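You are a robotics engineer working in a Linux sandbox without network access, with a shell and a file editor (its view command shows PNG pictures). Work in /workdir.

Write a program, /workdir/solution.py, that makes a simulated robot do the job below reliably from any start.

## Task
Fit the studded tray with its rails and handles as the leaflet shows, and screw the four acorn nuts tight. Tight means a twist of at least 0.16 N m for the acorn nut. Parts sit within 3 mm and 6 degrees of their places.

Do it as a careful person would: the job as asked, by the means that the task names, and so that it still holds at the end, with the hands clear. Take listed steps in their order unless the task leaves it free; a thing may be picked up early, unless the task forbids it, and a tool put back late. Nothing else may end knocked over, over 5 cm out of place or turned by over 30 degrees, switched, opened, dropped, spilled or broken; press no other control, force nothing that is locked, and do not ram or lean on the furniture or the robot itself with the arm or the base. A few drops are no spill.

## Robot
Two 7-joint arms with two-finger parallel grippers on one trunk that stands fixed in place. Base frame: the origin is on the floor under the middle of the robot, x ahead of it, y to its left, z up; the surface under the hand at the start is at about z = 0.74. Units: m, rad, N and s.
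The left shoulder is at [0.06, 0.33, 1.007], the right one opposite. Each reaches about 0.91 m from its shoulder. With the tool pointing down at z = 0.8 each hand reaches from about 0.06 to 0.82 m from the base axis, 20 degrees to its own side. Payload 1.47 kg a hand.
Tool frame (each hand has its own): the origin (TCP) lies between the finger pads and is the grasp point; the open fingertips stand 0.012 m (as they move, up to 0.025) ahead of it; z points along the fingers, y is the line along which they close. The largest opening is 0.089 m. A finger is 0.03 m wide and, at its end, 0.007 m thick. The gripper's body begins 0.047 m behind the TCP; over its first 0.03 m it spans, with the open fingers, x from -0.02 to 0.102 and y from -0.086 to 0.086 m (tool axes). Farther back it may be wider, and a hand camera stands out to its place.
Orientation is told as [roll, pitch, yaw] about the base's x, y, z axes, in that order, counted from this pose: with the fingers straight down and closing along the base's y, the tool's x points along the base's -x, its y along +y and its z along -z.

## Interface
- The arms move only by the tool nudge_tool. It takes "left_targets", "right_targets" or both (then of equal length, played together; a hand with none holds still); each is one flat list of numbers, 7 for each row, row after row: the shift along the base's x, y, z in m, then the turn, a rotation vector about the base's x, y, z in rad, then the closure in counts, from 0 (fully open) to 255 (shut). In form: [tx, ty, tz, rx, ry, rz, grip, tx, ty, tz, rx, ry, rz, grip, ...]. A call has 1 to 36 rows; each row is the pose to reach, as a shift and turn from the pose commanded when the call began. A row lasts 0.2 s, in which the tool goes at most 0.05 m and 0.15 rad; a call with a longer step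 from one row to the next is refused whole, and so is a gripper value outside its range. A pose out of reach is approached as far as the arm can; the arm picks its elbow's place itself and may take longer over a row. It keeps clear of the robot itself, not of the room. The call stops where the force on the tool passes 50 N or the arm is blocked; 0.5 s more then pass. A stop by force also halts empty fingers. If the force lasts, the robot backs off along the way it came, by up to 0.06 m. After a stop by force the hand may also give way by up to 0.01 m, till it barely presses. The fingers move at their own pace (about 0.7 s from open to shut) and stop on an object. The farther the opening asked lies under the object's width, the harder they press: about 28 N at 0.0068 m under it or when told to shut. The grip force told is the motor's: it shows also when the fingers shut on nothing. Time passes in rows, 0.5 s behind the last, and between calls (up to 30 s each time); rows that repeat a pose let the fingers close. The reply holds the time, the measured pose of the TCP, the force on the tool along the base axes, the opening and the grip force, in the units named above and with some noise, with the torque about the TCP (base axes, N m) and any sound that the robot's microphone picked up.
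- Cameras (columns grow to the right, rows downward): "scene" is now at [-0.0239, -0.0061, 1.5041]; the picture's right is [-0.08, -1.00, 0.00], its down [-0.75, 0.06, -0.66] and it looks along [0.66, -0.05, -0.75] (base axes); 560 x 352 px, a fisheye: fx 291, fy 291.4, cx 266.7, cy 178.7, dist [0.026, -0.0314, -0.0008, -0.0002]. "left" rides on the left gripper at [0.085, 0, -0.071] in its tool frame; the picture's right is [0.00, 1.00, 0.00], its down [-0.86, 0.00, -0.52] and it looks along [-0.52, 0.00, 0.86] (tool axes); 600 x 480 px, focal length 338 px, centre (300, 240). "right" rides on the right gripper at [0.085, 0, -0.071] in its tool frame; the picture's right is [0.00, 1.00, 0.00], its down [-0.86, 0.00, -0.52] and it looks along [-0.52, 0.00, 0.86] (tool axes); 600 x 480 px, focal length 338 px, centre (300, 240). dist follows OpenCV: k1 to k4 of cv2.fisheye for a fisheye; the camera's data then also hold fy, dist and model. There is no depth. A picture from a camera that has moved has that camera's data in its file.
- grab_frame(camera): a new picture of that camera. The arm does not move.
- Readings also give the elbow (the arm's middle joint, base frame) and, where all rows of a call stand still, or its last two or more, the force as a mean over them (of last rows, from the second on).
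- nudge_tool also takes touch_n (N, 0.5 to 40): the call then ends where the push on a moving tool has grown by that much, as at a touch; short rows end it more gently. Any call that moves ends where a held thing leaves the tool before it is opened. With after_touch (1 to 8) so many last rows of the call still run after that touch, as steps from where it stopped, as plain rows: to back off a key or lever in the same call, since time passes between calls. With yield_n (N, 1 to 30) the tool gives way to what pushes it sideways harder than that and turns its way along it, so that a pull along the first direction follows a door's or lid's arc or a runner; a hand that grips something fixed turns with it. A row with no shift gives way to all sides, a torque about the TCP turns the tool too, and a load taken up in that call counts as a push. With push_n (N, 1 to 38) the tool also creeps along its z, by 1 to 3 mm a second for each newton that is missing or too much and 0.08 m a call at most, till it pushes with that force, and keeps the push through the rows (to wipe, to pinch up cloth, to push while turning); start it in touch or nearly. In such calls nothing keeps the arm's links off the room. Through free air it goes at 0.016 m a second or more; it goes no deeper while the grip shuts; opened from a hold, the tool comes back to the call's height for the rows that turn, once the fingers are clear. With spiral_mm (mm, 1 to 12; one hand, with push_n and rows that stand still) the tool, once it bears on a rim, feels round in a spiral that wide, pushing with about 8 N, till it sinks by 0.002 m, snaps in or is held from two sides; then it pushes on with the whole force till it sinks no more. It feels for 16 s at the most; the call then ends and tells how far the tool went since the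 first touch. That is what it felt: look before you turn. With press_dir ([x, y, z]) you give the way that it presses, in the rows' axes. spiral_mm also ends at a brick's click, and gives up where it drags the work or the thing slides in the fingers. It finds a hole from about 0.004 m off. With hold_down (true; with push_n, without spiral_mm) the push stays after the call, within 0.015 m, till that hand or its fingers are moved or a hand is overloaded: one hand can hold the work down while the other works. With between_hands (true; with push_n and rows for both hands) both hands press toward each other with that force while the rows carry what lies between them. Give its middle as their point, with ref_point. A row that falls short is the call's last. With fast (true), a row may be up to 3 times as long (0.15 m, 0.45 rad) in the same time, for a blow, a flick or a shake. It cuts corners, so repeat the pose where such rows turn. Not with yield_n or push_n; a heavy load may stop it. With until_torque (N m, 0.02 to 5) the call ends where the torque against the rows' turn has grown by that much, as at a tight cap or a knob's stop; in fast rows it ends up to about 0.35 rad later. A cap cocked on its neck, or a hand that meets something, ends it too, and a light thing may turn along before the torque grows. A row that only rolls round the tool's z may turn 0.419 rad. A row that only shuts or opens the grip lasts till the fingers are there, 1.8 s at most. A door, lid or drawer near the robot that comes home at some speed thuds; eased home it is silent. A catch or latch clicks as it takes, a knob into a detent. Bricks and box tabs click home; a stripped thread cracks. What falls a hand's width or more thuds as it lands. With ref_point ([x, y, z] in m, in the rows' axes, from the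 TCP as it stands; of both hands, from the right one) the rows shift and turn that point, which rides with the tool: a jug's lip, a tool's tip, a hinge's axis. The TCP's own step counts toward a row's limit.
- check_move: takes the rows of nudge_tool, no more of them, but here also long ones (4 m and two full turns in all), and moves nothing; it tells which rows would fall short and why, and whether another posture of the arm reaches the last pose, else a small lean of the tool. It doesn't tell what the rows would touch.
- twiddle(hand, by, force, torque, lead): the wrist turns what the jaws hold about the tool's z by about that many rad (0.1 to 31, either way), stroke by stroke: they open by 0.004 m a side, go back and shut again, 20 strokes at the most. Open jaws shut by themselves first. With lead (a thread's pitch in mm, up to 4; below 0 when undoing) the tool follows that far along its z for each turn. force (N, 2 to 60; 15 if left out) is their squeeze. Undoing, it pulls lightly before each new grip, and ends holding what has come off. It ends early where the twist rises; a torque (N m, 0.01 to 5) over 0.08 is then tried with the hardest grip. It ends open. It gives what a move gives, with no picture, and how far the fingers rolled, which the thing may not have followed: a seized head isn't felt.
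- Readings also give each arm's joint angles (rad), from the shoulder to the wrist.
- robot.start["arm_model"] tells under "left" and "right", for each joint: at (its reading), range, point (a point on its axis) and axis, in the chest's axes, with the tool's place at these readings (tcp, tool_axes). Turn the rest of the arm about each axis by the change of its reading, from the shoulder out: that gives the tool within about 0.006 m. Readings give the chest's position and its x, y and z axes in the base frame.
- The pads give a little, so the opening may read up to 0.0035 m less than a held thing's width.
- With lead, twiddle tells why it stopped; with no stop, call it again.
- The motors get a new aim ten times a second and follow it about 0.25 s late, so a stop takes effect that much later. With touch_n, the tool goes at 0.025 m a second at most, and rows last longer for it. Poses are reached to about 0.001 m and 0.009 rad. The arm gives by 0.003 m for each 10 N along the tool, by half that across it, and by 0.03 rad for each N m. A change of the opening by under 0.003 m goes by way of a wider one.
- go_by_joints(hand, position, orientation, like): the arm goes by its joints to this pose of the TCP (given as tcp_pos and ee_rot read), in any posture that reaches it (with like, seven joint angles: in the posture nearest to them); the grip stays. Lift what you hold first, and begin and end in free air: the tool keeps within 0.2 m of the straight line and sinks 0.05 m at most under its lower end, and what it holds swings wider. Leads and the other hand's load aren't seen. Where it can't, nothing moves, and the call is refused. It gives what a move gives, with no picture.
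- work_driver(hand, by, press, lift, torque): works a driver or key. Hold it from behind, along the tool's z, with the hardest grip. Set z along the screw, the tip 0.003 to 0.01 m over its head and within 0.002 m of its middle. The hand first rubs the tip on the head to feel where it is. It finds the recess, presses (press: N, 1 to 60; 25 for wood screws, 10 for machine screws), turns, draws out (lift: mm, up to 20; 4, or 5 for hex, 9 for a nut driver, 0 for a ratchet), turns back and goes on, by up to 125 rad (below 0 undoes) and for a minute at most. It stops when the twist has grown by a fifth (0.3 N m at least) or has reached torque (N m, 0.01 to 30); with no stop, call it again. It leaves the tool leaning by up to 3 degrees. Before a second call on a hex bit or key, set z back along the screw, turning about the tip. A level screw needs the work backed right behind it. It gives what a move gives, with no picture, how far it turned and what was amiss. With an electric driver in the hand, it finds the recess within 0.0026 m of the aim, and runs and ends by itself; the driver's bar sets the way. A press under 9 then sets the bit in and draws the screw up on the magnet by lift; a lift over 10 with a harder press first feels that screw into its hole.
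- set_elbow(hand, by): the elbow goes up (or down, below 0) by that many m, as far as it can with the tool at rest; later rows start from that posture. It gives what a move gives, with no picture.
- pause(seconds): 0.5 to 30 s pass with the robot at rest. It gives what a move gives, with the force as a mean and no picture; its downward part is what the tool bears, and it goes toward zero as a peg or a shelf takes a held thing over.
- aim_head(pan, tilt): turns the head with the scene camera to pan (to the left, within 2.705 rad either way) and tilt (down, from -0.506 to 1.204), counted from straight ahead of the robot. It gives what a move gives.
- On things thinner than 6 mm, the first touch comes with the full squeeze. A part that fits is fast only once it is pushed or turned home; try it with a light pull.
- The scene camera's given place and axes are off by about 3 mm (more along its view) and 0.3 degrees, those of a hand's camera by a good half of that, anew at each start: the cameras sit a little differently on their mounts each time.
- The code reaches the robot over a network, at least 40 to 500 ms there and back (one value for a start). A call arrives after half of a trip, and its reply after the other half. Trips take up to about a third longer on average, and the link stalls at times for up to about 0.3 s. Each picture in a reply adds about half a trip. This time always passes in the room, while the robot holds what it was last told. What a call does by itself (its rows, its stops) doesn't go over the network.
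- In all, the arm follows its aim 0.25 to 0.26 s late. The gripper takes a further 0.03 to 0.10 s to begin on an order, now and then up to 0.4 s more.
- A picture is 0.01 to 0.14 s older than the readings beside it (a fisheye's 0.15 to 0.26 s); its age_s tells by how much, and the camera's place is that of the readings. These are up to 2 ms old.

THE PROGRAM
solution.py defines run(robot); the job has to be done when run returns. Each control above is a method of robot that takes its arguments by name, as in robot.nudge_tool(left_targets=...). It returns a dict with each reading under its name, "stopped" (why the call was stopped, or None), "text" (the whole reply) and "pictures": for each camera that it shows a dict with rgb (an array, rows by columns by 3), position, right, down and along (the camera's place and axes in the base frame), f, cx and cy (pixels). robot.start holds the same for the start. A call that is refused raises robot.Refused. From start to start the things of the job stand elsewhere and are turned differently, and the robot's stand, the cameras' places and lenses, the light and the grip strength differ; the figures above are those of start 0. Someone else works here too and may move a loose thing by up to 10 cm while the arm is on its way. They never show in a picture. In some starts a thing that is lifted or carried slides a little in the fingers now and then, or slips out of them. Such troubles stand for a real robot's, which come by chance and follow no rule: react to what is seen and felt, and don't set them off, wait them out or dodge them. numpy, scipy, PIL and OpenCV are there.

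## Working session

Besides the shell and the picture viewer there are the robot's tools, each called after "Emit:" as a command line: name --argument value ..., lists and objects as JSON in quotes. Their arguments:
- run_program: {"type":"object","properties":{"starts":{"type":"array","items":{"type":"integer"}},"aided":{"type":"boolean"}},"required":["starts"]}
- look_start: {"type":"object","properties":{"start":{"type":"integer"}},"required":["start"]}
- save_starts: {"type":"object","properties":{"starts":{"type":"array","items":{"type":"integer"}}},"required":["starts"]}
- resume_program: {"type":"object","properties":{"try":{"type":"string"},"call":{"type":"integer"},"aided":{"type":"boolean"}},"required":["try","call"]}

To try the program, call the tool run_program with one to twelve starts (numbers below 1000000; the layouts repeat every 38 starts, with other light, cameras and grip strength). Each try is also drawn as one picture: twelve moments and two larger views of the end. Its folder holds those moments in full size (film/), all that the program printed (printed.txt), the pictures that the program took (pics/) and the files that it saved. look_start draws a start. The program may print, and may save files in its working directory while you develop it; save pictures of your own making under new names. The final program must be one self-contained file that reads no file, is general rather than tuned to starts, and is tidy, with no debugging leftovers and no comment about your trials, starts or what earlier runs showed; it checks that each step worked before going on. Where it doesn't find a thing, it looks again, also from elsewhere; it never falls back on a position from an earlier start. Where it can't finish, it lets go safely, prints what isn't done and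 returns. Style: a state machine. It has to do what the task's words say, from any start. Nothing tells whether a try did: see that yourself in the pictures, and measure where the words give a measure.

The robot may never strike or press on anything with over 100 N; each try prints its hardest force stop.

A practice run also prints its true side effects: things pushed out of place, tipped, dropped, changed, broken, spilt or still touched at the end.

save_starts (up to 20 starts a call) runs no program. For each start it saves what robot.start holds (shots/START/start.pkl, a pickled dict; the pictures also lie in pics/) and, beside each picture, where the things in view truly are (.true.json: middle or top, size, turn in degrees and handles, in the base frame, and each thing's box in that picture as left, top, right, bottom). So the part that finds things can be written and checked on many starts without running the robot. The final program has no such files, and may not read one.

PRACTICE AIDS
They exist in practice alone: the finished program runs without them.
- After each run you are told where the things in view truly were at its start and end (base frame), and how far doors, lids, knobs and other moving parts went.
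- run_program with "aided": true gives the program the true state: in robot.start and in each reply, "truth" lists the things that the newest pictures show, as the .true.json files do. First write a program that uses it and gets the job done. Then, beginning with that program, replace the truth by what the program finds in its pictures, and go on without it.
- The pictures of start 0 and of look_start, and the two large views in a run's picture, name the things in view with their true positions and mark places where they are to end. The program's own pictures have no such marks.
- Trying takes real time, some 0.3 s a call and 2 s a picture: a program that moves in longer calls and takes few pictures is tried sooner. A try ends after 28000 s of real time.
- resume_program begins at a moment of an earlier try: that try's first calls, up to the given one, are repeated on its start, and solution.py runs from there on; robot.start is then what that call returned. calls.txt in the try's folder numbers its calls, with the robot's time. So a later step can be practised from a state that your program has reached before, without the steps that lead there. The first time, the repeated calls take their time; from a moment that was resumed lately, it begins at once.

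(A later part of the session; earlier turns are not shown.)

```bash
cd /workdir; cat src/c_arm.py src/dev.py; cat lg.sh
```

```text
# ---------------------------------------------------------------- the arms

class Link:
    """The robot with its latest readings."""

    def __init__(self, robot):
        self.robot, self.state = robot, robot.start

    def call(self, control, **arguments):
        try:
            reply = getattr(self.robot, control)(**arguments)
        except self.robot.Refused as refusal:
            raise Trouble(f'{control} was refused: {refusal}') from refusal
        if 'left_tcp_pos' in reply:
            self.state = reply
        trace(self, control, arguments, reply)  #DEV
        return reply


class Arm:
    """One arm; its mount holds the corrections to its camera's place and axes and to its own place."""

    OPEN = 0.089
    UPPER, FORE, FORE_DIP, WRIST_OUT, WRIST_BACK = 0.2977, 0.351, 0.222, 0.076, 0.247

    def __init__(self, link, name):
        self.link, self.name, self.side = link, name, 1 if name == 'left' else -1
        self.shoulder = np.add(link.state['chest position'], link.state['arm_model'][name]['point'][0])
        self.mount, self.gap = np.zeros(9), self.OPEN

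    def reading(self, key):
        return np.array(self.link.state[f'{self.name}_{key}'], float)

    @property
    def p(self):
        return self.reading('tcp_pos') + self.mount[6:]

    @property
    def R(self):
        return Rotation.from_euler('xyz', self.reading('ee_rot')).as_matrix() @ TOOL_DOWN

    @property
    def width(self):
        return float(self.reading('gripper_width'))

    @property
    def holding(self):
        return self.width > self.gap + 4 * MM

    def posture(self, p, R):
        """For tool poses, with the elbow up: the wrist's place, the bend and roll there, and the hand's twist."""
        x, z = R[..., 0], R[..., 2]
        out = unit((p - self.shoulder) * [1, 1, 0])
        for _ in range(4):
            wrist = p - self.WRIST_BACK * z - self.WRIST_OUT * out
            along = unit(wrist - self.shoulder)
            stretch = np.clip(dot(wrist - self.shoulder, along), 0.1, self.UPPER + self.FORE - 1e-4)[..., None]
            dip = np.arccos((stretch ** 2 + self.FORE ** 2 - self.UPPER ** 2) / (2 * stretch * self.FORE)) + self.FORE_DIP
            fore = np.cos(dip) * along - np.sin(dip) * square_to(UP, along)
            out = square_to(fore, z)
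        twist = np.arctan2(dot(np.cross(out, x), z), dot(out, x))
        return wrist, angle_between(fore, z), angle_between(out, square_to(UP, fore)), twist

    def ease(self, p, R):
        """How far inside its limits the arm is at tool poses: 1 is comfortable, below 0 out of reach."""
        wrist, bend, roll, twist = self.posture(p, R)
        stretch = np.linalg.norm(wrist - self.shoulder, axis=-1)
        margins = [(0.638 - stretch) / 0.05, (stretch - 0.2) / 0.05, (2.65 - abs(twist)) / 0.4, (bend - 0.1) / 0.5,
                   (2.3 - bend) / 0.3, (1.9 - roll) / 0.5, (wrist[..., 0] - 0.14) / 0.05, (wrist[..., 2] - 0.83) / 0.02,
                   (self.side * wrist[..., 1] + 0.2) / 0.05]
        return np.minimum(np.min(margins, axis=0), 1.0)

    def route(self, *waypoints, step=0.04, swing=0.13):
        """Row poses through the waypoints; the hand turns the way round that keeps it off its stop."""
        p0, R0 = self.p, self.R
        joint = -self.side * self.reading('joint angles')[6]
        twist = joint + wrap(self.posture(p0, R0)[3] - joint)
        poses = []
        for p1, R1 in waypoints:
            lean = unit(np.cross(R0[:, 2], R1[:, 2])) * angle_between(R0[:, 2], R1[:, 2])
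            roll = rotvec((turn(lean) @ R0).T @ R1)[2]
            goal = self.posture(p1, R1)[3]
            if apart(p0, p1) > 0.05 or abs(roll) > 0.5:
                roll += 2 * np.pi * np.round((goal - twist - roll) / (2 * np.pi))
                twist = goal
            count = int(max(np.linalg.norm(p1 - p0) / step, np.hypot(roll, np.linalg.norm(lean)) / swing)) + 1
            poses += [(p0 + s * (p1 - p0), turn(s * lean) @ R0 @ turn(s * roll * UP)) for s in np.arange(1, count + 1) / count]
            p0, R0 = p1, R1
        return poses

    def play(self, poses, gaps=None, **options):
        """One call of rows; returns why it stopped, if it did."""
        gaps = gaps or [self.gap] * len(poses)
        self.gap, p0, R0 = gaps[-1], self.p, self.R
        rows = [[*(p - p0), *rotvec(R @ R0.T), np.clip(255 * (1 - gap / self.OPEN), 0, 255)] for (p, R), gap in zip(poses, gaps)]
        return self.link.call('nudge_tool', **{f'{self.name}_targets': np.ravel(rows).tolist()}, **options)['stopped']

    def follow(self, poses):
        poses = poses + poses[-1:]
        for k in range(0, len(poses) - 1, 20):
            stopped = self.play(self.route(poses[k], step=0.048, swing=0.145) + poses[k + 1:k + 21])
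            if stopped:
                raise Trouble(f'the {self.name} arm was stopped: {stopped}')
        if np.linalg.norm(self.p - poses[-1][0]) > 0.02:
            raise Trouble(f'the {self.name} arm fell short')

    def go(self, *waypoints):
        self.follow(self.route(*waypoints))

    def settle(self, p, R, within=0.5 * MM):
        for _ in range(7):
            slant = np.linalg.norm(rotvec(R @ self.R.T))
            if apart(self.p, p) < within and abs(self.p[2] - p[2]) < 3 * within and slant < 7 * within:
                return
            self.play(self.route((p, R)))
        if np.linalg.norm(self.p - p) > 3 * MM:
            raise Trouble(f'the {self.name} arm cannot hold its pose')

    def creep(self, p, R, force, step=0.005):
        """Goes straight to a pose, slowly; tells whether a touch ended the move."""
        return bool(self.play(self.route((p, R), step=max(step, np.linalg.norm(p - self.p) / 35)), touch_n=force))

    def lower(self, z, force, step=0.004):
        return self.creep(np.append(self.p[:2], z), self.R, force, step)

    def grip(self, gap):
        self.play([(self.p, self.R)], [gap])

    def look(self):
        view = View(self.link.call('grab_frame', camera=self.name)['pictures'][self.name], self)  #DEV
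        view.truth, view.read = TRUTH[0], {k: v for k, v in self.link.state.items() if k.startswith(('left_', 'right_', 'clock'))}  #DEV
        return view  #DEV
        return View(self.link.call('grab_frame', camera=self.name)['pictures'][self.name], self)

    @property
    def parking(self):
        return np.array([0.32, 0.5 * self.side, 1.03]), tool_axes(0.3 * self.side)

    def raise_elbow(self):
        """Brings an elbow that has swung aside back up; the hand stays where it is."""
        for _ in range(2):
            if abs(self.reading('joint angles')[2]) > 0.6:
                self.link.call('set_elbow', hand=self.name, by=0.2)


import pickle, time  #DEV
np.set_printoptions(precision=4, suppress=True, linewidth=200)  #DEV
LOG = open('log.txt', 'w')  #DEV
def note(*a): LOG.write(' '.join(('%.4f' % x) if isinstance(x, float) else str(x) for x in a) + '\n'); LOG.flush()  #DEV
COUNT = [0]; TRUTH = [[]]; KEPT = [0]  #DEV
NAMES = {'baluster': 'brass baluster', 'nut': 'acorn nut', 'rail': 'side rail', 'handle': 'arched handle', 'tray': 'studded tray'}  #DEV
def trace(link, control, arguments, reply):  #DEV
    COUNT[0] += 1  #DEV
    if 'truth' in reply: TRUTH[0] = reply['truth']  #DEV
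    extra = {a: b for a, b in reply.items() if not a.startswith(('left_', 'right_', 'chest', 'head', 'stopped in', 'left joints', 'right joints')) and a not in ('text', 'clock', 'truth', 'pictures', 'stopped')}  #DEV
    if control == 'grab_frame': return  #DEV
    h = 'left' if 'left_targets' in arguments or arguments.get('hand') == 'left' else 'right'  #DEV
    if control == 'set_elbow': extra = {}  #DEV
    if extra or reply['stopped'] or 'push_n' in arguments:  #DEV
        note('   #%d' % COUNT[0], control[:5], reply['clock'], h[0], reply[h + '_tcp_pos'], 'F', reply[h + '_contact_force'], 'T', reply[h + '_wrist_torque'], 'w', reply[h + '_gripper_width'], (reply['stopped'] or '').replace('the force on the tool changed by as much as was asked', 'touch')[:70], ('EXTRA ' + str(extra)[:200]) if extra else '', reply[h + '_joint angles'] if extra else '')  #DEV
def pack(view, **more):  #DEV
    pic = dict(view.picture); pic['rgb'] = cv2.imencode('.jpg', pic['rgb'], [cv2.IMWRITE_JPEG_QUALITY, 98, cv2.IMWRITE_JPEG_SAMPLING_FACTOR, cv2.IMWRITE_JPEG_SAMPLING_FACTOR_444])[1]  #DEV
    return dict(pic=pic, hand=view.arm.name, truth=view.truth, mount=view.arm.mount.copy(), read=view.read, **more)  #DEV
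def keep(tag, views, **more):  #DEV
    KEPT[0] += 1; note('  kept %03d_%s' % (KEPT[0], tag), 'call', COUNT[0])  #DEV
    pickle.dump([pack(v, tag=tag, **more) for v in views], open('%03d_%s.pkl' % (KEPT[0], tag), 'wb'))  #DEV
def true_one(thing):  #DEV
    c = thing.p + thing.R[:, 2] * 0.021 * (thing.kind in ('handle', 'tray'))  #DEV
    T = [t for t in TRUTH[0] if t['name'] == NAMES[thing.kind]]  #DEV
    return c, min(T, key=lambda t: np.linalg.norm(c - t['centre']), default=None)  #DEV
def error(thing):  #DEV
    c, t = true_one(thing)  #DEV
    return 'err %.1f %.1f %.1f tilt %d' % (*((c - t['centre']) / MM), t['tilt']) if t else ''  #DEV
def log_held(job, view):  #DEV
    arm = job.arm; thing = job.held.carried(arm.p, arm.R); m = Match([view], thing, 0.015)  #DEV
    across = unit(np.cross(arm.R[:, 1], m.ray)); fit = m.fit(thing, [across, arm.R[:, 1]], [], (2, 1, 0.5, 0.25)); c, t = true_one(thing)  #DEV
    note('  held %.2f %.2f' % (thing.cover, fit.cover), 'fit', (fit.p - thing.p) @ arm.R / MM, 'true', ((t['centre'] - c) @ arm.R / MM, t['tilt']) if t else '', arm.width, arm.reading('contact_force'), arm.reading('joint angles'))  #DEV
def dump(job):  #DEV
    flat = lambda t: t and (t.kind, t.p, t.R, t.cover)  #DEV
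    STATES.append(dict(call=COUNT[0], board=flat(job.board), tray=flat(job.tray), loose=[flat(t) for t in job.loose], part=flat(job.part), filled=list(job.filled), arms=[(a.name, a.mount.copy()) for a in job.arms]))  #DEV
    pickle.dump((STATES, cv2.imencode('.png', np.uint8(np.clip((job.clutter - TABLE) * 500 + 0.5, 0, 255)))[1]), open('states.pkl', 'wb'))  #DEV
STATES = []  #DEV
#!/bin/bash
# lg.sh RUN FROM_CLOCK TO_CLOCK [grep -v pattern]
awk -v a=$2 -v b=$3 '/^==/{t=$3} t>=a && t<=b' /workdir/runs/$1/log.txt | grep -v -e kept -e '== choose' -e "${4:-zzzz}" | sed -e 's/; the commanded.*//' -e 's/stopped in row/row/' -e 's/ ([a-z]* hand)//' -e 's/  */ /g' -e 's/0000 / /g' -e 's/array//' -e 's/\([0-9]\.[0-9][0-9][0-9][0-9]\)[0-9]*/\1/g' | cut -c1-200
```

```bash
cd /workdir; cat src/a_geometry.py src/d_terrain.py
```

```text
"""Fits the studded tray with balusters, rails and handles, and screws its four acorn nuts tight."""
import collections
import contextlib
import copy
import functools
import itertools

import cv2
import numpy as np
from scipy.optimize import least_squares
from scipy.spatial import ConvexHull
from scipy.spatial.transform import Rotation

MM = 0.001
UP = np.array([0.0, 0.0, 1.0])
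LEVEL = [(1.0, 0.0, 0.0), (0.0, 1.0, 0.0)]
TOOL_DOWN = np.diag([-1.0, 1.0, -1.0])
TABLE, FELT, RACK, TRAY_FLOOR, STUD_TOP = 0.740, 0.752, 0.760, 0.763, 0.816
STUDS = np.array([[120, 72, 0], [120, -72, 0], [-120, -72, 0], [-120, 72, 0]]) * MM


class Trouble(Exception):
    """A step did not work out."""


# ---------------------------------------------------------------- geometry

def unit(v):
    v = np.asarray(v, float)
    return v / np.maximum(np.linalg.norm(v, axis=-1, keepdims=True), 1e-12)


def dot(a, b):
    return np.sum(a * b, axis=-1)


def square_to(v, axis):
    return unit(v - dot(v, axis)[..., None] * axis)


def angle_between(a, b):
    return np.arccos(np.clip(dot(a, b), -1, 1))


def heading(angle):
    return np.array([np.cos(angle), np.sin(angle), 0.0])


def azimuth(v):
    return np.arctan2(v[1], v[0])


def wrap(angle):
    return (angle + np.pi) % (2 * np.pi) - np.pi


def apart(a, b):
    return np.hypot(a[0] - b[0], a[1] - b[1])


def turn(vector):
    return cv2.Rodrigues(np.asarray(vector, float))[0]


def rotvec(matrix):
    return Rotation.from_matrix(matrix).as_rotvec()


def circle(count):
    return np.arange(count) * 2 * np.pi / count


def tool_axes(side, pitch=0.0):
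    """Tool pointing down with its camera toward the azimuth side; a positive pitch raises the camera."""
    return turn(UP * (side + np.pi)) @ turn([0.0, pitch, 0.0]) @ TOOL_DOWN


# ---------------------------------------------------------------- shapes: lists of convex pieces, given in mm

def lathe(*profile, x=0.0):
    return np.array([[x + r * np.cos(a), r * np.sin(a), z] for z, r in profile for a in circle(20)]) * MM


def block(xs, ys, zs):
    return np.array(list(itertools.product(xs, ys, zs))) * MM


def rod(a, b, radius):
    along = unit(np.subtract(b, a))
    across = unit(np.cross(along, [0.1, 0.2, 1.0]))
    return np.array([end + radius * turn(along * t) @ across for end in (a, b) for t in circle(12)]) * MM


def wire(path, radius):
    return [rod(a, b, radius) for a, b in zip(path, path[1:])]


def eyes(x):
    return [lathe((-4, 8.7), (4, 8.7), x=s * x) for s in (1, -1)]


def rounded(x, y, z, radius):
    centres = [(x - radius, y - radius), (radius - x, y - radius), (radius - x, radius - y), (x - radius, radius - y)]
    path = [[*centre, z] + radius * heading((k + t) * np.pi / 2) for k, centre in enumerate(centres) for t in (0, 0.5, 1)]
    return path + path[:1]


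def gripper(gap):
    """The fingers with their links, then the body, its back box and the camera, in the tool frame."""
    y, tip = gap / MM / 2, np.interp(gap, [0.03, 0.06, 0.089], [25, 21, 12])
    pieces = []
    for s in (1, -1):
        finger = [(y, tip), (y + 7, tip), (y + 12, tip - 22), (y + 19, tip - 45), (y, tip - 50)]
        link = [(y + 19, tip - 45), (y + 52, tip - 72), (50, -80), (y, tip - 50)]
        pieces += [np.array([[x, s * a, b] for a, b in outline for x in (-half, half)]) * MM
                   for outline, half in ((finger, 15), (link, 10))]
    body = np.vstack([block((-20, 20), (-52, 52), (-47,)), block((-40, 40), (-53, 53), (-150, -290))])
    return pieces + [body, block((-54, -20), (-20, 20), (-120, -85)), block((66, 102), (-22, 22), (-90, -55))]


OUTLINE = {
    'baluster': [lathe((-14, 9), (-11.5, 9), (-9.8, 6)), lathe((14, 9), (11.5, 9), (9.8, 6)),
                 lathe((-10, 6), (10, 6)), lathe((-7.5, 6), (-3.5, 8.2), (0, 8.75), (3.5, 8.2), (7.5, 6))],
    'nut': [lathe((-15, 7.5), (-10, 7.5)), lathe((-11, 7.5), (-9.5, 12), (2, 11.8), (6.5, 10), (11, 2.5)),
            lathe((10.5, 2.3), (12.7, 3.6), (15, 1.5))],
    'rail': eyes(120) + [block((-114, 114), (-5.7, 5.7), (-4, 4))],
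    'handle': eyes(72) + [piece for s in (1, -1) for piece in
                          wire([(s * 66, 0, -1), (s * 52.5, 0, 1), (s * 45, 0, 18), (s * 37.5, 0, 34.5), (s * 28.5, 0, 39.5)], 3)],
    'barrel': [rod((-28, 0, 39.5), (28, 0, 39.5), 7.7)],
    'tumbler': [lathe((0, 18), (58, 24.5))],
    'rim': wire([23.3 * heading(a) + 57.5 * UP for a in np.linspace(0, 2 * np.pi, 13)], 1.5),
    'tray': [block((-133, 133), (-85, 85), (0,))],
    'board': [block((-176, 176), (-296, 296), (0,))],
}
BULK = {
    'handle': OUTLINE['barrel'],
    'tray': wire(rounded(135, 87, 3, 14), 2.5) + [lathe((53, 3)) + stud for stud in STUDS],
    'board': [block((-180, 180), (-300, 300), (0,))] + [block((100, 180), (s * 79, s * 91), (8,)) for s in (1, -1)]
             + [lathe((9, 2.5)) + np.array([x, y, 0]) * MM for x in (-102, 42) for y in (-190, 190)],
}


class Thing:
    """A kind of thing at a pose; its outline is what shows in the colour it is found by."""

    def __init__(self, kind, p, R=np.eye(3)):
        self.kind, self.p, self.R = kind, np.array(p, float), R
        self.score = self.cover = 0.0

    def moved(self, shift=0.0, rotation=(0, 0, 0)):
        return Thing(self.kind, self.p + shift, turn(rotation) @ self.R)

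    def outline(self):
        return [piece @ self.R.T + self.p for piece in OUTLINE[self.kind]]

    def solid(self):
        return self.outline() + [piece @ self.R.T + self.p for piece in BULK.get(self.kind, [])]

    def local(self, p):
        return (p - self.p) @ self.R

    def carried(self, p, R):
        """This thing, given in a frame, as seen from outside when that frame has the pose p, R."""
        return Thing(self.kind, p + R @ self.p, R @ self.R)

    def within(self, p, R):
        return Thing(self.kind, (self.p - p) @ R, R.T @ self.R)

    def frame_at(self, goal):
        """The pose of this thing's frame that brings the thing to the goal."""
        R = goal.R @ self.R.T
        return goal.p - R @ self.p, R

    @property
    def foot(self):
        return min(piece[:, 2].min() for piece in self.solid())

    @property
    def tilt(self):
        return float(angle_between(self.R[:, 2], UP))

    def resting(self, level):
        return self.moved(UP * (level - self.foot))


SEATS = ([Thing('baluster', stud + 14 * MM * UP) for stud in STUDS]
         + [Thing('rail', np.array([0, y, 32]) * MM) for y in (72, -72)]
         + [Thing('handle', np.array([x, 0, 40]) * MM, turn(UP * np.pi / 2)) for x in (120, -120)]
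         + [Thing('nut', stud + 59 * MM * UP, turn(UP * np.pi / 2)) for stud in STUDS])


# ---------------------------------------------------------------- keeping clear

def skin(pieces, spacing):
    """Points all over the surfaces of convex pieces."""
    points = []
    for piece in pieces:
        for corners in piece[ConvexHull(piece, qhull_options='QJ').simplices]:
            n = int(2 * np.linalg.norm(corners - np.roll(corners, 1, 0), axis=1).max() / spacing) + 1
            points.append(np.array([(i, j, n - i - j) for i in range(n + 1) for j in range(n + 1 - i)]) @ corners / n)
    points = np.vstack(points)
    kept = np.unique(np.round(points / spacing), axis=0, return_index=True)[1]
    return np.vstack([points[kept], *pieces])


@functools.lru_cache
def gripper_skin(gap_mm):
    """Points on the corners of the fingers, all over them, and on the body."""
    pieces = gripper(gap_mm * MM)
    return np.vstack(pieces[:4]), skin(pieces[:4], 6 * MM), skin(pieces[4:], 18 * MM)


class Terrain:
    """The height of whatever stands on the table, as maps in which it is widened by three margins."""

    def __init__(self, clutter, things):
        heights = np.zeros(SPACE.size[::-1], np.float32)
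        for piece in sorted((piece for thing in things for piece in thing.solid()), key=lambda piece: piece[:, 2].max()):
            fill(heights, [SPACE.cells(piece)], piece[:, 2].max())
        self.tight = np.maximum(cv2.dilate(heights, disc(3)), cv2.erode(clutter, disc(5)))
        self.roomy, self.wide = (cv2.dilate(np.maximum(heights, clutter), disc(size)) for size in (11, 21))

    def clearance(self, points, p, R, heights, floor=0.0):
        """How far each of the points that ride with the poses stays above a map, and above a floor."""
        placed = np.float32(points) @ np.float32(np.swapaxes(R, -1, -2)) + np.float32(p[..., None, :])
        return placed[..., 2] - np.maximum(SPACE.lookup(heights, placed), floor)

    def crowding(self, p, R, gap):
        """How tight a spot the open hand is in: 0 with room all round, infinite where it would touch."""
        corners, fingers, body = gripper_skin(round(gap / MM))
        crowding = np.full(len(p), np.inf)
        clear = np.arange(len(p))
        for points, heights, margin in ((corners, self.tight, MM), (body, self.wide, 2 * MM), (fingers, self.tight, MM)):
            clear = clear[self.clearance(points, p[clear], R[clear], heights).min(axis=-1) > margin]
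        crowding[clear] = 2 * np.cbrt(np.mean(self.clearance(fingers, p[clear], R[clear], self.roomy) < MM, axis=-1))
        crowding[clear] += np.clip(0.3 - 20 * self.clearance(body, p[clear], R[clear], self.wide).min(axis=-1), 0, 1)
        return crowding

    def headroom(self, p, R, gap, load=()):
        """How far a travelling hand with its load stays above all things, seen or not."""
        corners, fingers, body = gripper_skin(round(gap / MM))
        return self.clearance(np.vstack([corners, fingers[::4], body, *load]), p, R, self.wide, 0.805).min(axis=-1)

    def travel(self, arm, p, R, load=()):
        """Takes the hand up, across by the lowest easy way, and down to the pose."""
        if np.linalg.norm(p - arm.p) + np.linalg.norm(R - arm.R) > 0.03 and self.headroom(arm.p, arm.R, arm.gap, load) > 0:
            arm.raise_elbow()
        places, axes = map(np.array, zip((arm.p, arm.R), *arm.route((p, R))))
        bulge = np.sin(np.linspace(0, np.pi, len(places)))[:, None] * unit((arm.shoulder - places) * [1, 1, 0])
        ways = []
        for pull in (0, 0.05, 0.1, 0.2, -0.08):
            way = places + pull * bulge * (len(places) > 4)
            level = np.max(way[:, 2] - self.headroom(way, axes, arm.gap, load)) + 0.015
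            way[:, 2] = np.maximum(way[:, 2], level)
            ways.append((min(arm.ease(way, axes)[len(way) // 4:-len(way) // 4].min(initial=1), 0.4) - 3 * level - abs(pull), way))
        way = max(ways, key=lambda rated: rated[0])[1]
        arm.go(*[pose for pose in zip(way, axes) if not np.allclose(pose[0], arm.p) or not np.allclose(pose[1], arm.R)], (p, R))

    def viewpoint(self, arm, target, distance, dislike):
        """An easy, near pose whose camera has the target in sight, or None.

        dislike rates the direction from the target to the camera, and the hand's twist, in rows of travel.
        """
        leans = [(0.0, 0.0)] + list(itertools.product((0.22, 0.44, 0.66, 0.85), circle(12)))
        tilts = np.array([turn(slant * heading(bearing + np.pi / 2)) for slant, bearing in leans])
        R = (tilts[:, None] @ np.array([tool_axes(side, 0.43) for side in circle(16)])).reshape(-1, 3, 3)
        back = np.repeat(tilts[..., 2], 16, axis=0)
        p = target + distance * back - R @ [0.085, 0, -0.071]
        ease, twist = arm.ease(p, R), arm.posture(p, R)[3]
        swing = np.hypot(twist - arm.posture(arm.p, arm.R)[3], angle_between(R[..., 2], arm.R[:, 2]))
        rows = np.maximum(np.linalg.norm(p - arm.p, axis=1) / 0.04, swing / 0.13)
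        sight = target + np.linspace(0.025, 0.1, 30)[:, None, None] * back
        hidden = np.any(sight[..., 2] < SPACE.lookup(self.roomy, sight), axis=0)
        cost = rows + dislike(back, twist) + 30 * hidden + 30 * np.maximum(0.6 - ease, 0)
        cost[(ease < 0.1) | (self.headroom(p, R, arm.gap) < 0.02)] = np.inf
        return (p[cost.argmin()], R[cost.argmin()]) if cost.min() < np.inf else None
```

```bash
cd /workdir; cat src/e_planner.py
```

```text
# ---------------------------------------------------------------- choosing grips and places

Hold = collections.namedtuple('Hold', 'xs z half width rolls')
Grip = collections.namedtuple('Grip', 'held merit lean width')
Goal = collections.namedtuple('Goal', 'thing merit seat')
Plan = collections.namedtuple('Plan', 'merit arm gap grip source goal')

HOLDS = {'baluster': Hold((0,), 0, (0, 0, 12.7), 17.5, (0,)),
         'rail': Hold((0, 30, 52), 0, (12, 0, 0), 13, (0, 0.25, 0.35, 0.45)),
         'handle': Hold((0,), 39.5, (14, 0, 0), 15.5, (0, 0.25, 0.5, 1.4, 1.6)),
         'nut': Hold((0,), -2.5, (0, 0, 5.5), 25, (0,))}
TIGHT_SPOT_HOLDS = {'baluster': Hold((0,), 0, (6, 0, 0), 28, (np.pi / 2,)),
                    'rail': Hold((0, 30, 52), 0, (12, 0, 0), 8, (np.pi / 2,)),
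                    'handle': Hold((74,), 0, (4, 0, 0), 8, (np.pi / 2,)),
                    'nut': Hold((0,), -1, (0, 0, 0), 29, (0.4, 0.8, 1.2))}
SWING = 0.6


def either_way(values):
    return sorted({sign * value for value in values for sign in (1, -1)})


@functools.lru_cache
def grips(kind, hold):
    """The ways to have a part between the pads, each with the part's pose in the tool frame."""
    pitches = np.arange(-16, 17) * 0.15 if kind in SMALL else np.arange(-4, 5) * 0.2
    found = []
    for x, pitch, roll in itertools.product(either_way(hold.xs), pitches, either_way(hold.rolls)):
        R = (turn([roll, 0, 0]) @ turn([0, pitch, 0]) @ TOOL_DOWN).T
        for depth, offset in itertools.product((0.5, 2, 3.5, 5, 6.5, 8, 11), (0, 4, -4, 8, -8)):
            place = np.array([offset, 0, 25 - depth]) * MM
            contacts = place / MM + np.outer((-1, 0, 1), R @ hold.half)
            inset = np.median(np.minimum(25 - contacts[:, 2], 15 - abs(contacts[:, 0])))
            if inset > (0.4 if kind in SMALL and not roll else 3):
                merit = 0.2 * min(inset, 7 if kind == 'handle' else 5) - 0.02 * (abs(offset) + abs(x) + depth)
                held = Thing(kind, place - R @ [x, 0, hold.z] * MM, R)
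                found.append(Grip(held, merit - 0.5 * np.hypot(pitch, roll), (pitch, roll), hold.width * MM))
    return found


def screwing_grips():
    """The shallow, nearly straight grips that leave the fingertips above the handle's eye."""
    return [grip._replace(merit=-8 * abs(grip.lean[0])) for grip in grips('nut', HOLDS['nut'])
            if abs(grip.lean[0]) < 0.35 and abs(grip.held.local(25 * MM * UP) + 3 * MM * UP).max() < MM]


def twins(thing, count=24):
    """The poses in which a thing looks the same."""
    spins = circle(count if thing.kind in SMALL else 2)
    return [Thing(thing.kind, thing.p, thing.R @ turn(UP * spin)) for spin in spins]


def sources(part):
    """The poses that a loose part may be taken to have; a baluster has no upper end."""
    return [Goal(Thing(part.kind, twin.p, twin.R @ turn([flip, 0, 0])), 0, None)
            for twin in twins(part) for flip in ((0, np.pi) if part.kind == 'baluster' else (0,))]


def seat_goals(tray, seats):
    """Poses on the studs; a baluster may be let go above its seat, a nut is rated in the middle of a stroke."""
    goals = []
    for seat in seats:
        thing = SEATS[seat].carried(tray.p, tray.R)
        for lift in (0, 0.012, 0.025) if thing.kind == 'baluster' else (0,):
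            goals += [Goal(twin, -30 * lift, seat) for twin in twins(thing.moved(UP * lift), 2 if thing.kind == 'nut' else 16)]
    return goals


def better_ways(part):
    """Rated ways to set a part down, none of them worse than how it lies; from a slight tilt it rights itself."""
    tilts = {0: 0, 12: -0.5, 22: -1.5} if part.kind in SMALL else {0: 0, 7: -1}
    tilts.update({tilt: -3 - tilt / 50 for tilt in RESTS[part.kind][1:] if np.radians(tilt + 10) < part.tilt})
    return [(turn(np.radians([0, tilt, 0] if part.kind in SMALL else [tilt, 0, 0])), tilts[abs(tilt)]) for tilt in either_way(tilts)]


def rest_goals(kind, ways, terrain, board, arms):
    """Poses on free spots of the felt, the roomier and the better in reach of both arms the better."""
    grid = Grid(board.p, (0.2, 0.32), 4 * MM)
    points = grid.points() + FELT * UP
    free = np.all(np.abs(board.local(points)[..., :2]) < [0.2, 0.32], axis=-1) & (SPACE.lookup(terrain.tight, points) < FELT + MM)
    room = cv2.distanceTransform(np.uint8(free), cv2.DIST_L2, 5) * grid.cell
    shared = np.minimum(*(arm.ease(points + 0.08 * UP, tool_axes(0)) for arm in arms))
    merit = 25 * np.minimum(room, 0.06) + np.clip(shared, -2, 0.6)
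    merit[(room < 0.022) | np.any(np.abs(board.local(points)[..., :2]) > [0.155, 0.275], axis=-1)] = -np.inf
    shapes = [(Thing(kind, 0 * UP, turn(UP * yaw) @ R).resting(0), rating) for R, rating in ways for yaw in circle(12)]
    bodies = [np.vstack([np.linspace(piece[0], piece[-1], 12) for piece in shape.solid()] + shape.solid()) for shape, _ in shapes]
    goals = []
    while merit.max() > -np.inf and len(goals) < 6 * len(shapes):
        cell = np.unravel_index(merit.argmax(), merit.shape)
        goals += [Goal(shape.moved(points[cell]), merit[cell] + rating, None) for (shape, rating), body in zip(shapes, bodies)
                  if np.all(np.abs(SPACE.lookup(terrain.wide, body + points[cell]) - FELT) < MM)]
        merit[np.linalg.norm(points - points[cell], axis=-1) < 0.05] = -np.inf
    return goals


def best_goals(arm, terrain, gap, options, goals, luck):
    """For each grip the merit of the best goal that the hand can get to, and that goal."""
    merit = np.array([goal.merit for goal in goals]) + luck * np.random.rand(len(options), len(goals))
    R = np.array([goal.thing.R for goal in goals]) @ np.array([grip.held.R.T for grip in options])[:, None]
    places = np.array([goal.thing.p for goal in goals]) + 0 * merit[..., None]
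    p = places - dot(R, np.array([grip.held.p for grip in options])[:, None, None])
    live = R[..., 2, 2] < 0.1
    screwing = goals[0].thing.kind == 'nut' and goals[0].seat is not None
    ease = np.ones_like(merit)
    for swing, back in ((SWING, 0), (-SWING, 0), (SWING, 0.02)) if screwing else ((0, 0), (0, 0.02)):
        swung = turn(swing * UP)
        hand = places[live] + (p - places - back * R[..., 2])[live] @ swung.T + 2 * back * UP
        ease[live] = np.minimum(ease[live], arm.ease(hand, swung @ R[live]))
        live &= ease > 0
    merit = np.where(live, merit + np.minimum(ease, 0.7), -np.inf)
    best, chosen = np.full(len(options), -np.inf), np.zeros(len(options), int)
    while True:
        rows = np.flatnonzero(merit.max(axis=1) > best)
        if not len(rows):
            return best, [goals[k] for k in chosen]
        columns = merit[rows].argmax(axis=1)
        rated = merit[rows, columns] - terrain.crowding(p[rows, columns], R[rows, columns], gap)
        chosen[rows] = np.where(rated > best[rows], columns, chosen[rows])
        best[rows], merit[rows, columns] = np.maximum(best[rows], rated), -np.inf


def plan_move(part, options, goals, arms, terrain, luck):
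    """The best way for one of the arms, the first if it does as well, to take the part to one of the goals."""
    plans = []
    for spare in (8 * MM, 4 * MM):
        gap = options[0].width + spare
        for preference, arm in enumerate(arms if goals and not plans else ()):
            merits, starts = best_goals(arm, terrain, gap, options, sources(part), luck)
            picks = sorted(((merit + grip.merit - 0.2 * preference, grip, start.thing)
                            for merit, grip, start in zip(merits, options, starts) if merit > -np.inf), key=lambda pick: -pick[0])
            for k in range(0, len(picks), 60):
                if picks[k][0] + max(goal.merit for goal in goals) + 0.7 > max([plan.merit for plan in plans], default=-np.inf):
                    ends = zip(*best_goals(arm, terrain, gap, [grip for _, grip, _ in picks[k:k + 60]], goals, luck))
                    plans += [Plan(merit + more, arm, gap, grip, start, goal)
                              for (merit, grip, start), (more, goal) in zip(picks[k:], ends) if more > -np.inf]
    return max(plans, key=lambda plan: plan.merit, default=None)


def plan_step(part, seats, board, tray, arms, terrain, luck):
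    """A move to a seat; failing that, to a better way up or a better place; failing that, out of a tight spot."""
    kind, plan = part.kind, None
    plain = grips(kind, HOLDS[kind])
    if seats and (kind != 'nut' or part.tilt < 0.1):
        plan = plan_move(part, screwing_grips() if kind == 'nut' else plain, seat_goals(tray, seats), arms, terrain, luck)
    if not plan:
        plan = plan_move(part, plain, rest_goals(kind, better_ways(part), terrain, board, arms), arms, terrain, luck)
    for options in plain, grips(kind, TIGHT_SPOT_HOLDS[kind]):
        if not plan:
            goals = rest_goals(kind, [(source.thing.R, 0) for source in sources(part)], terrain, board, arms)
            plan = plan_move(part, options, goals, arms, terrain, luck)
    return plan
```

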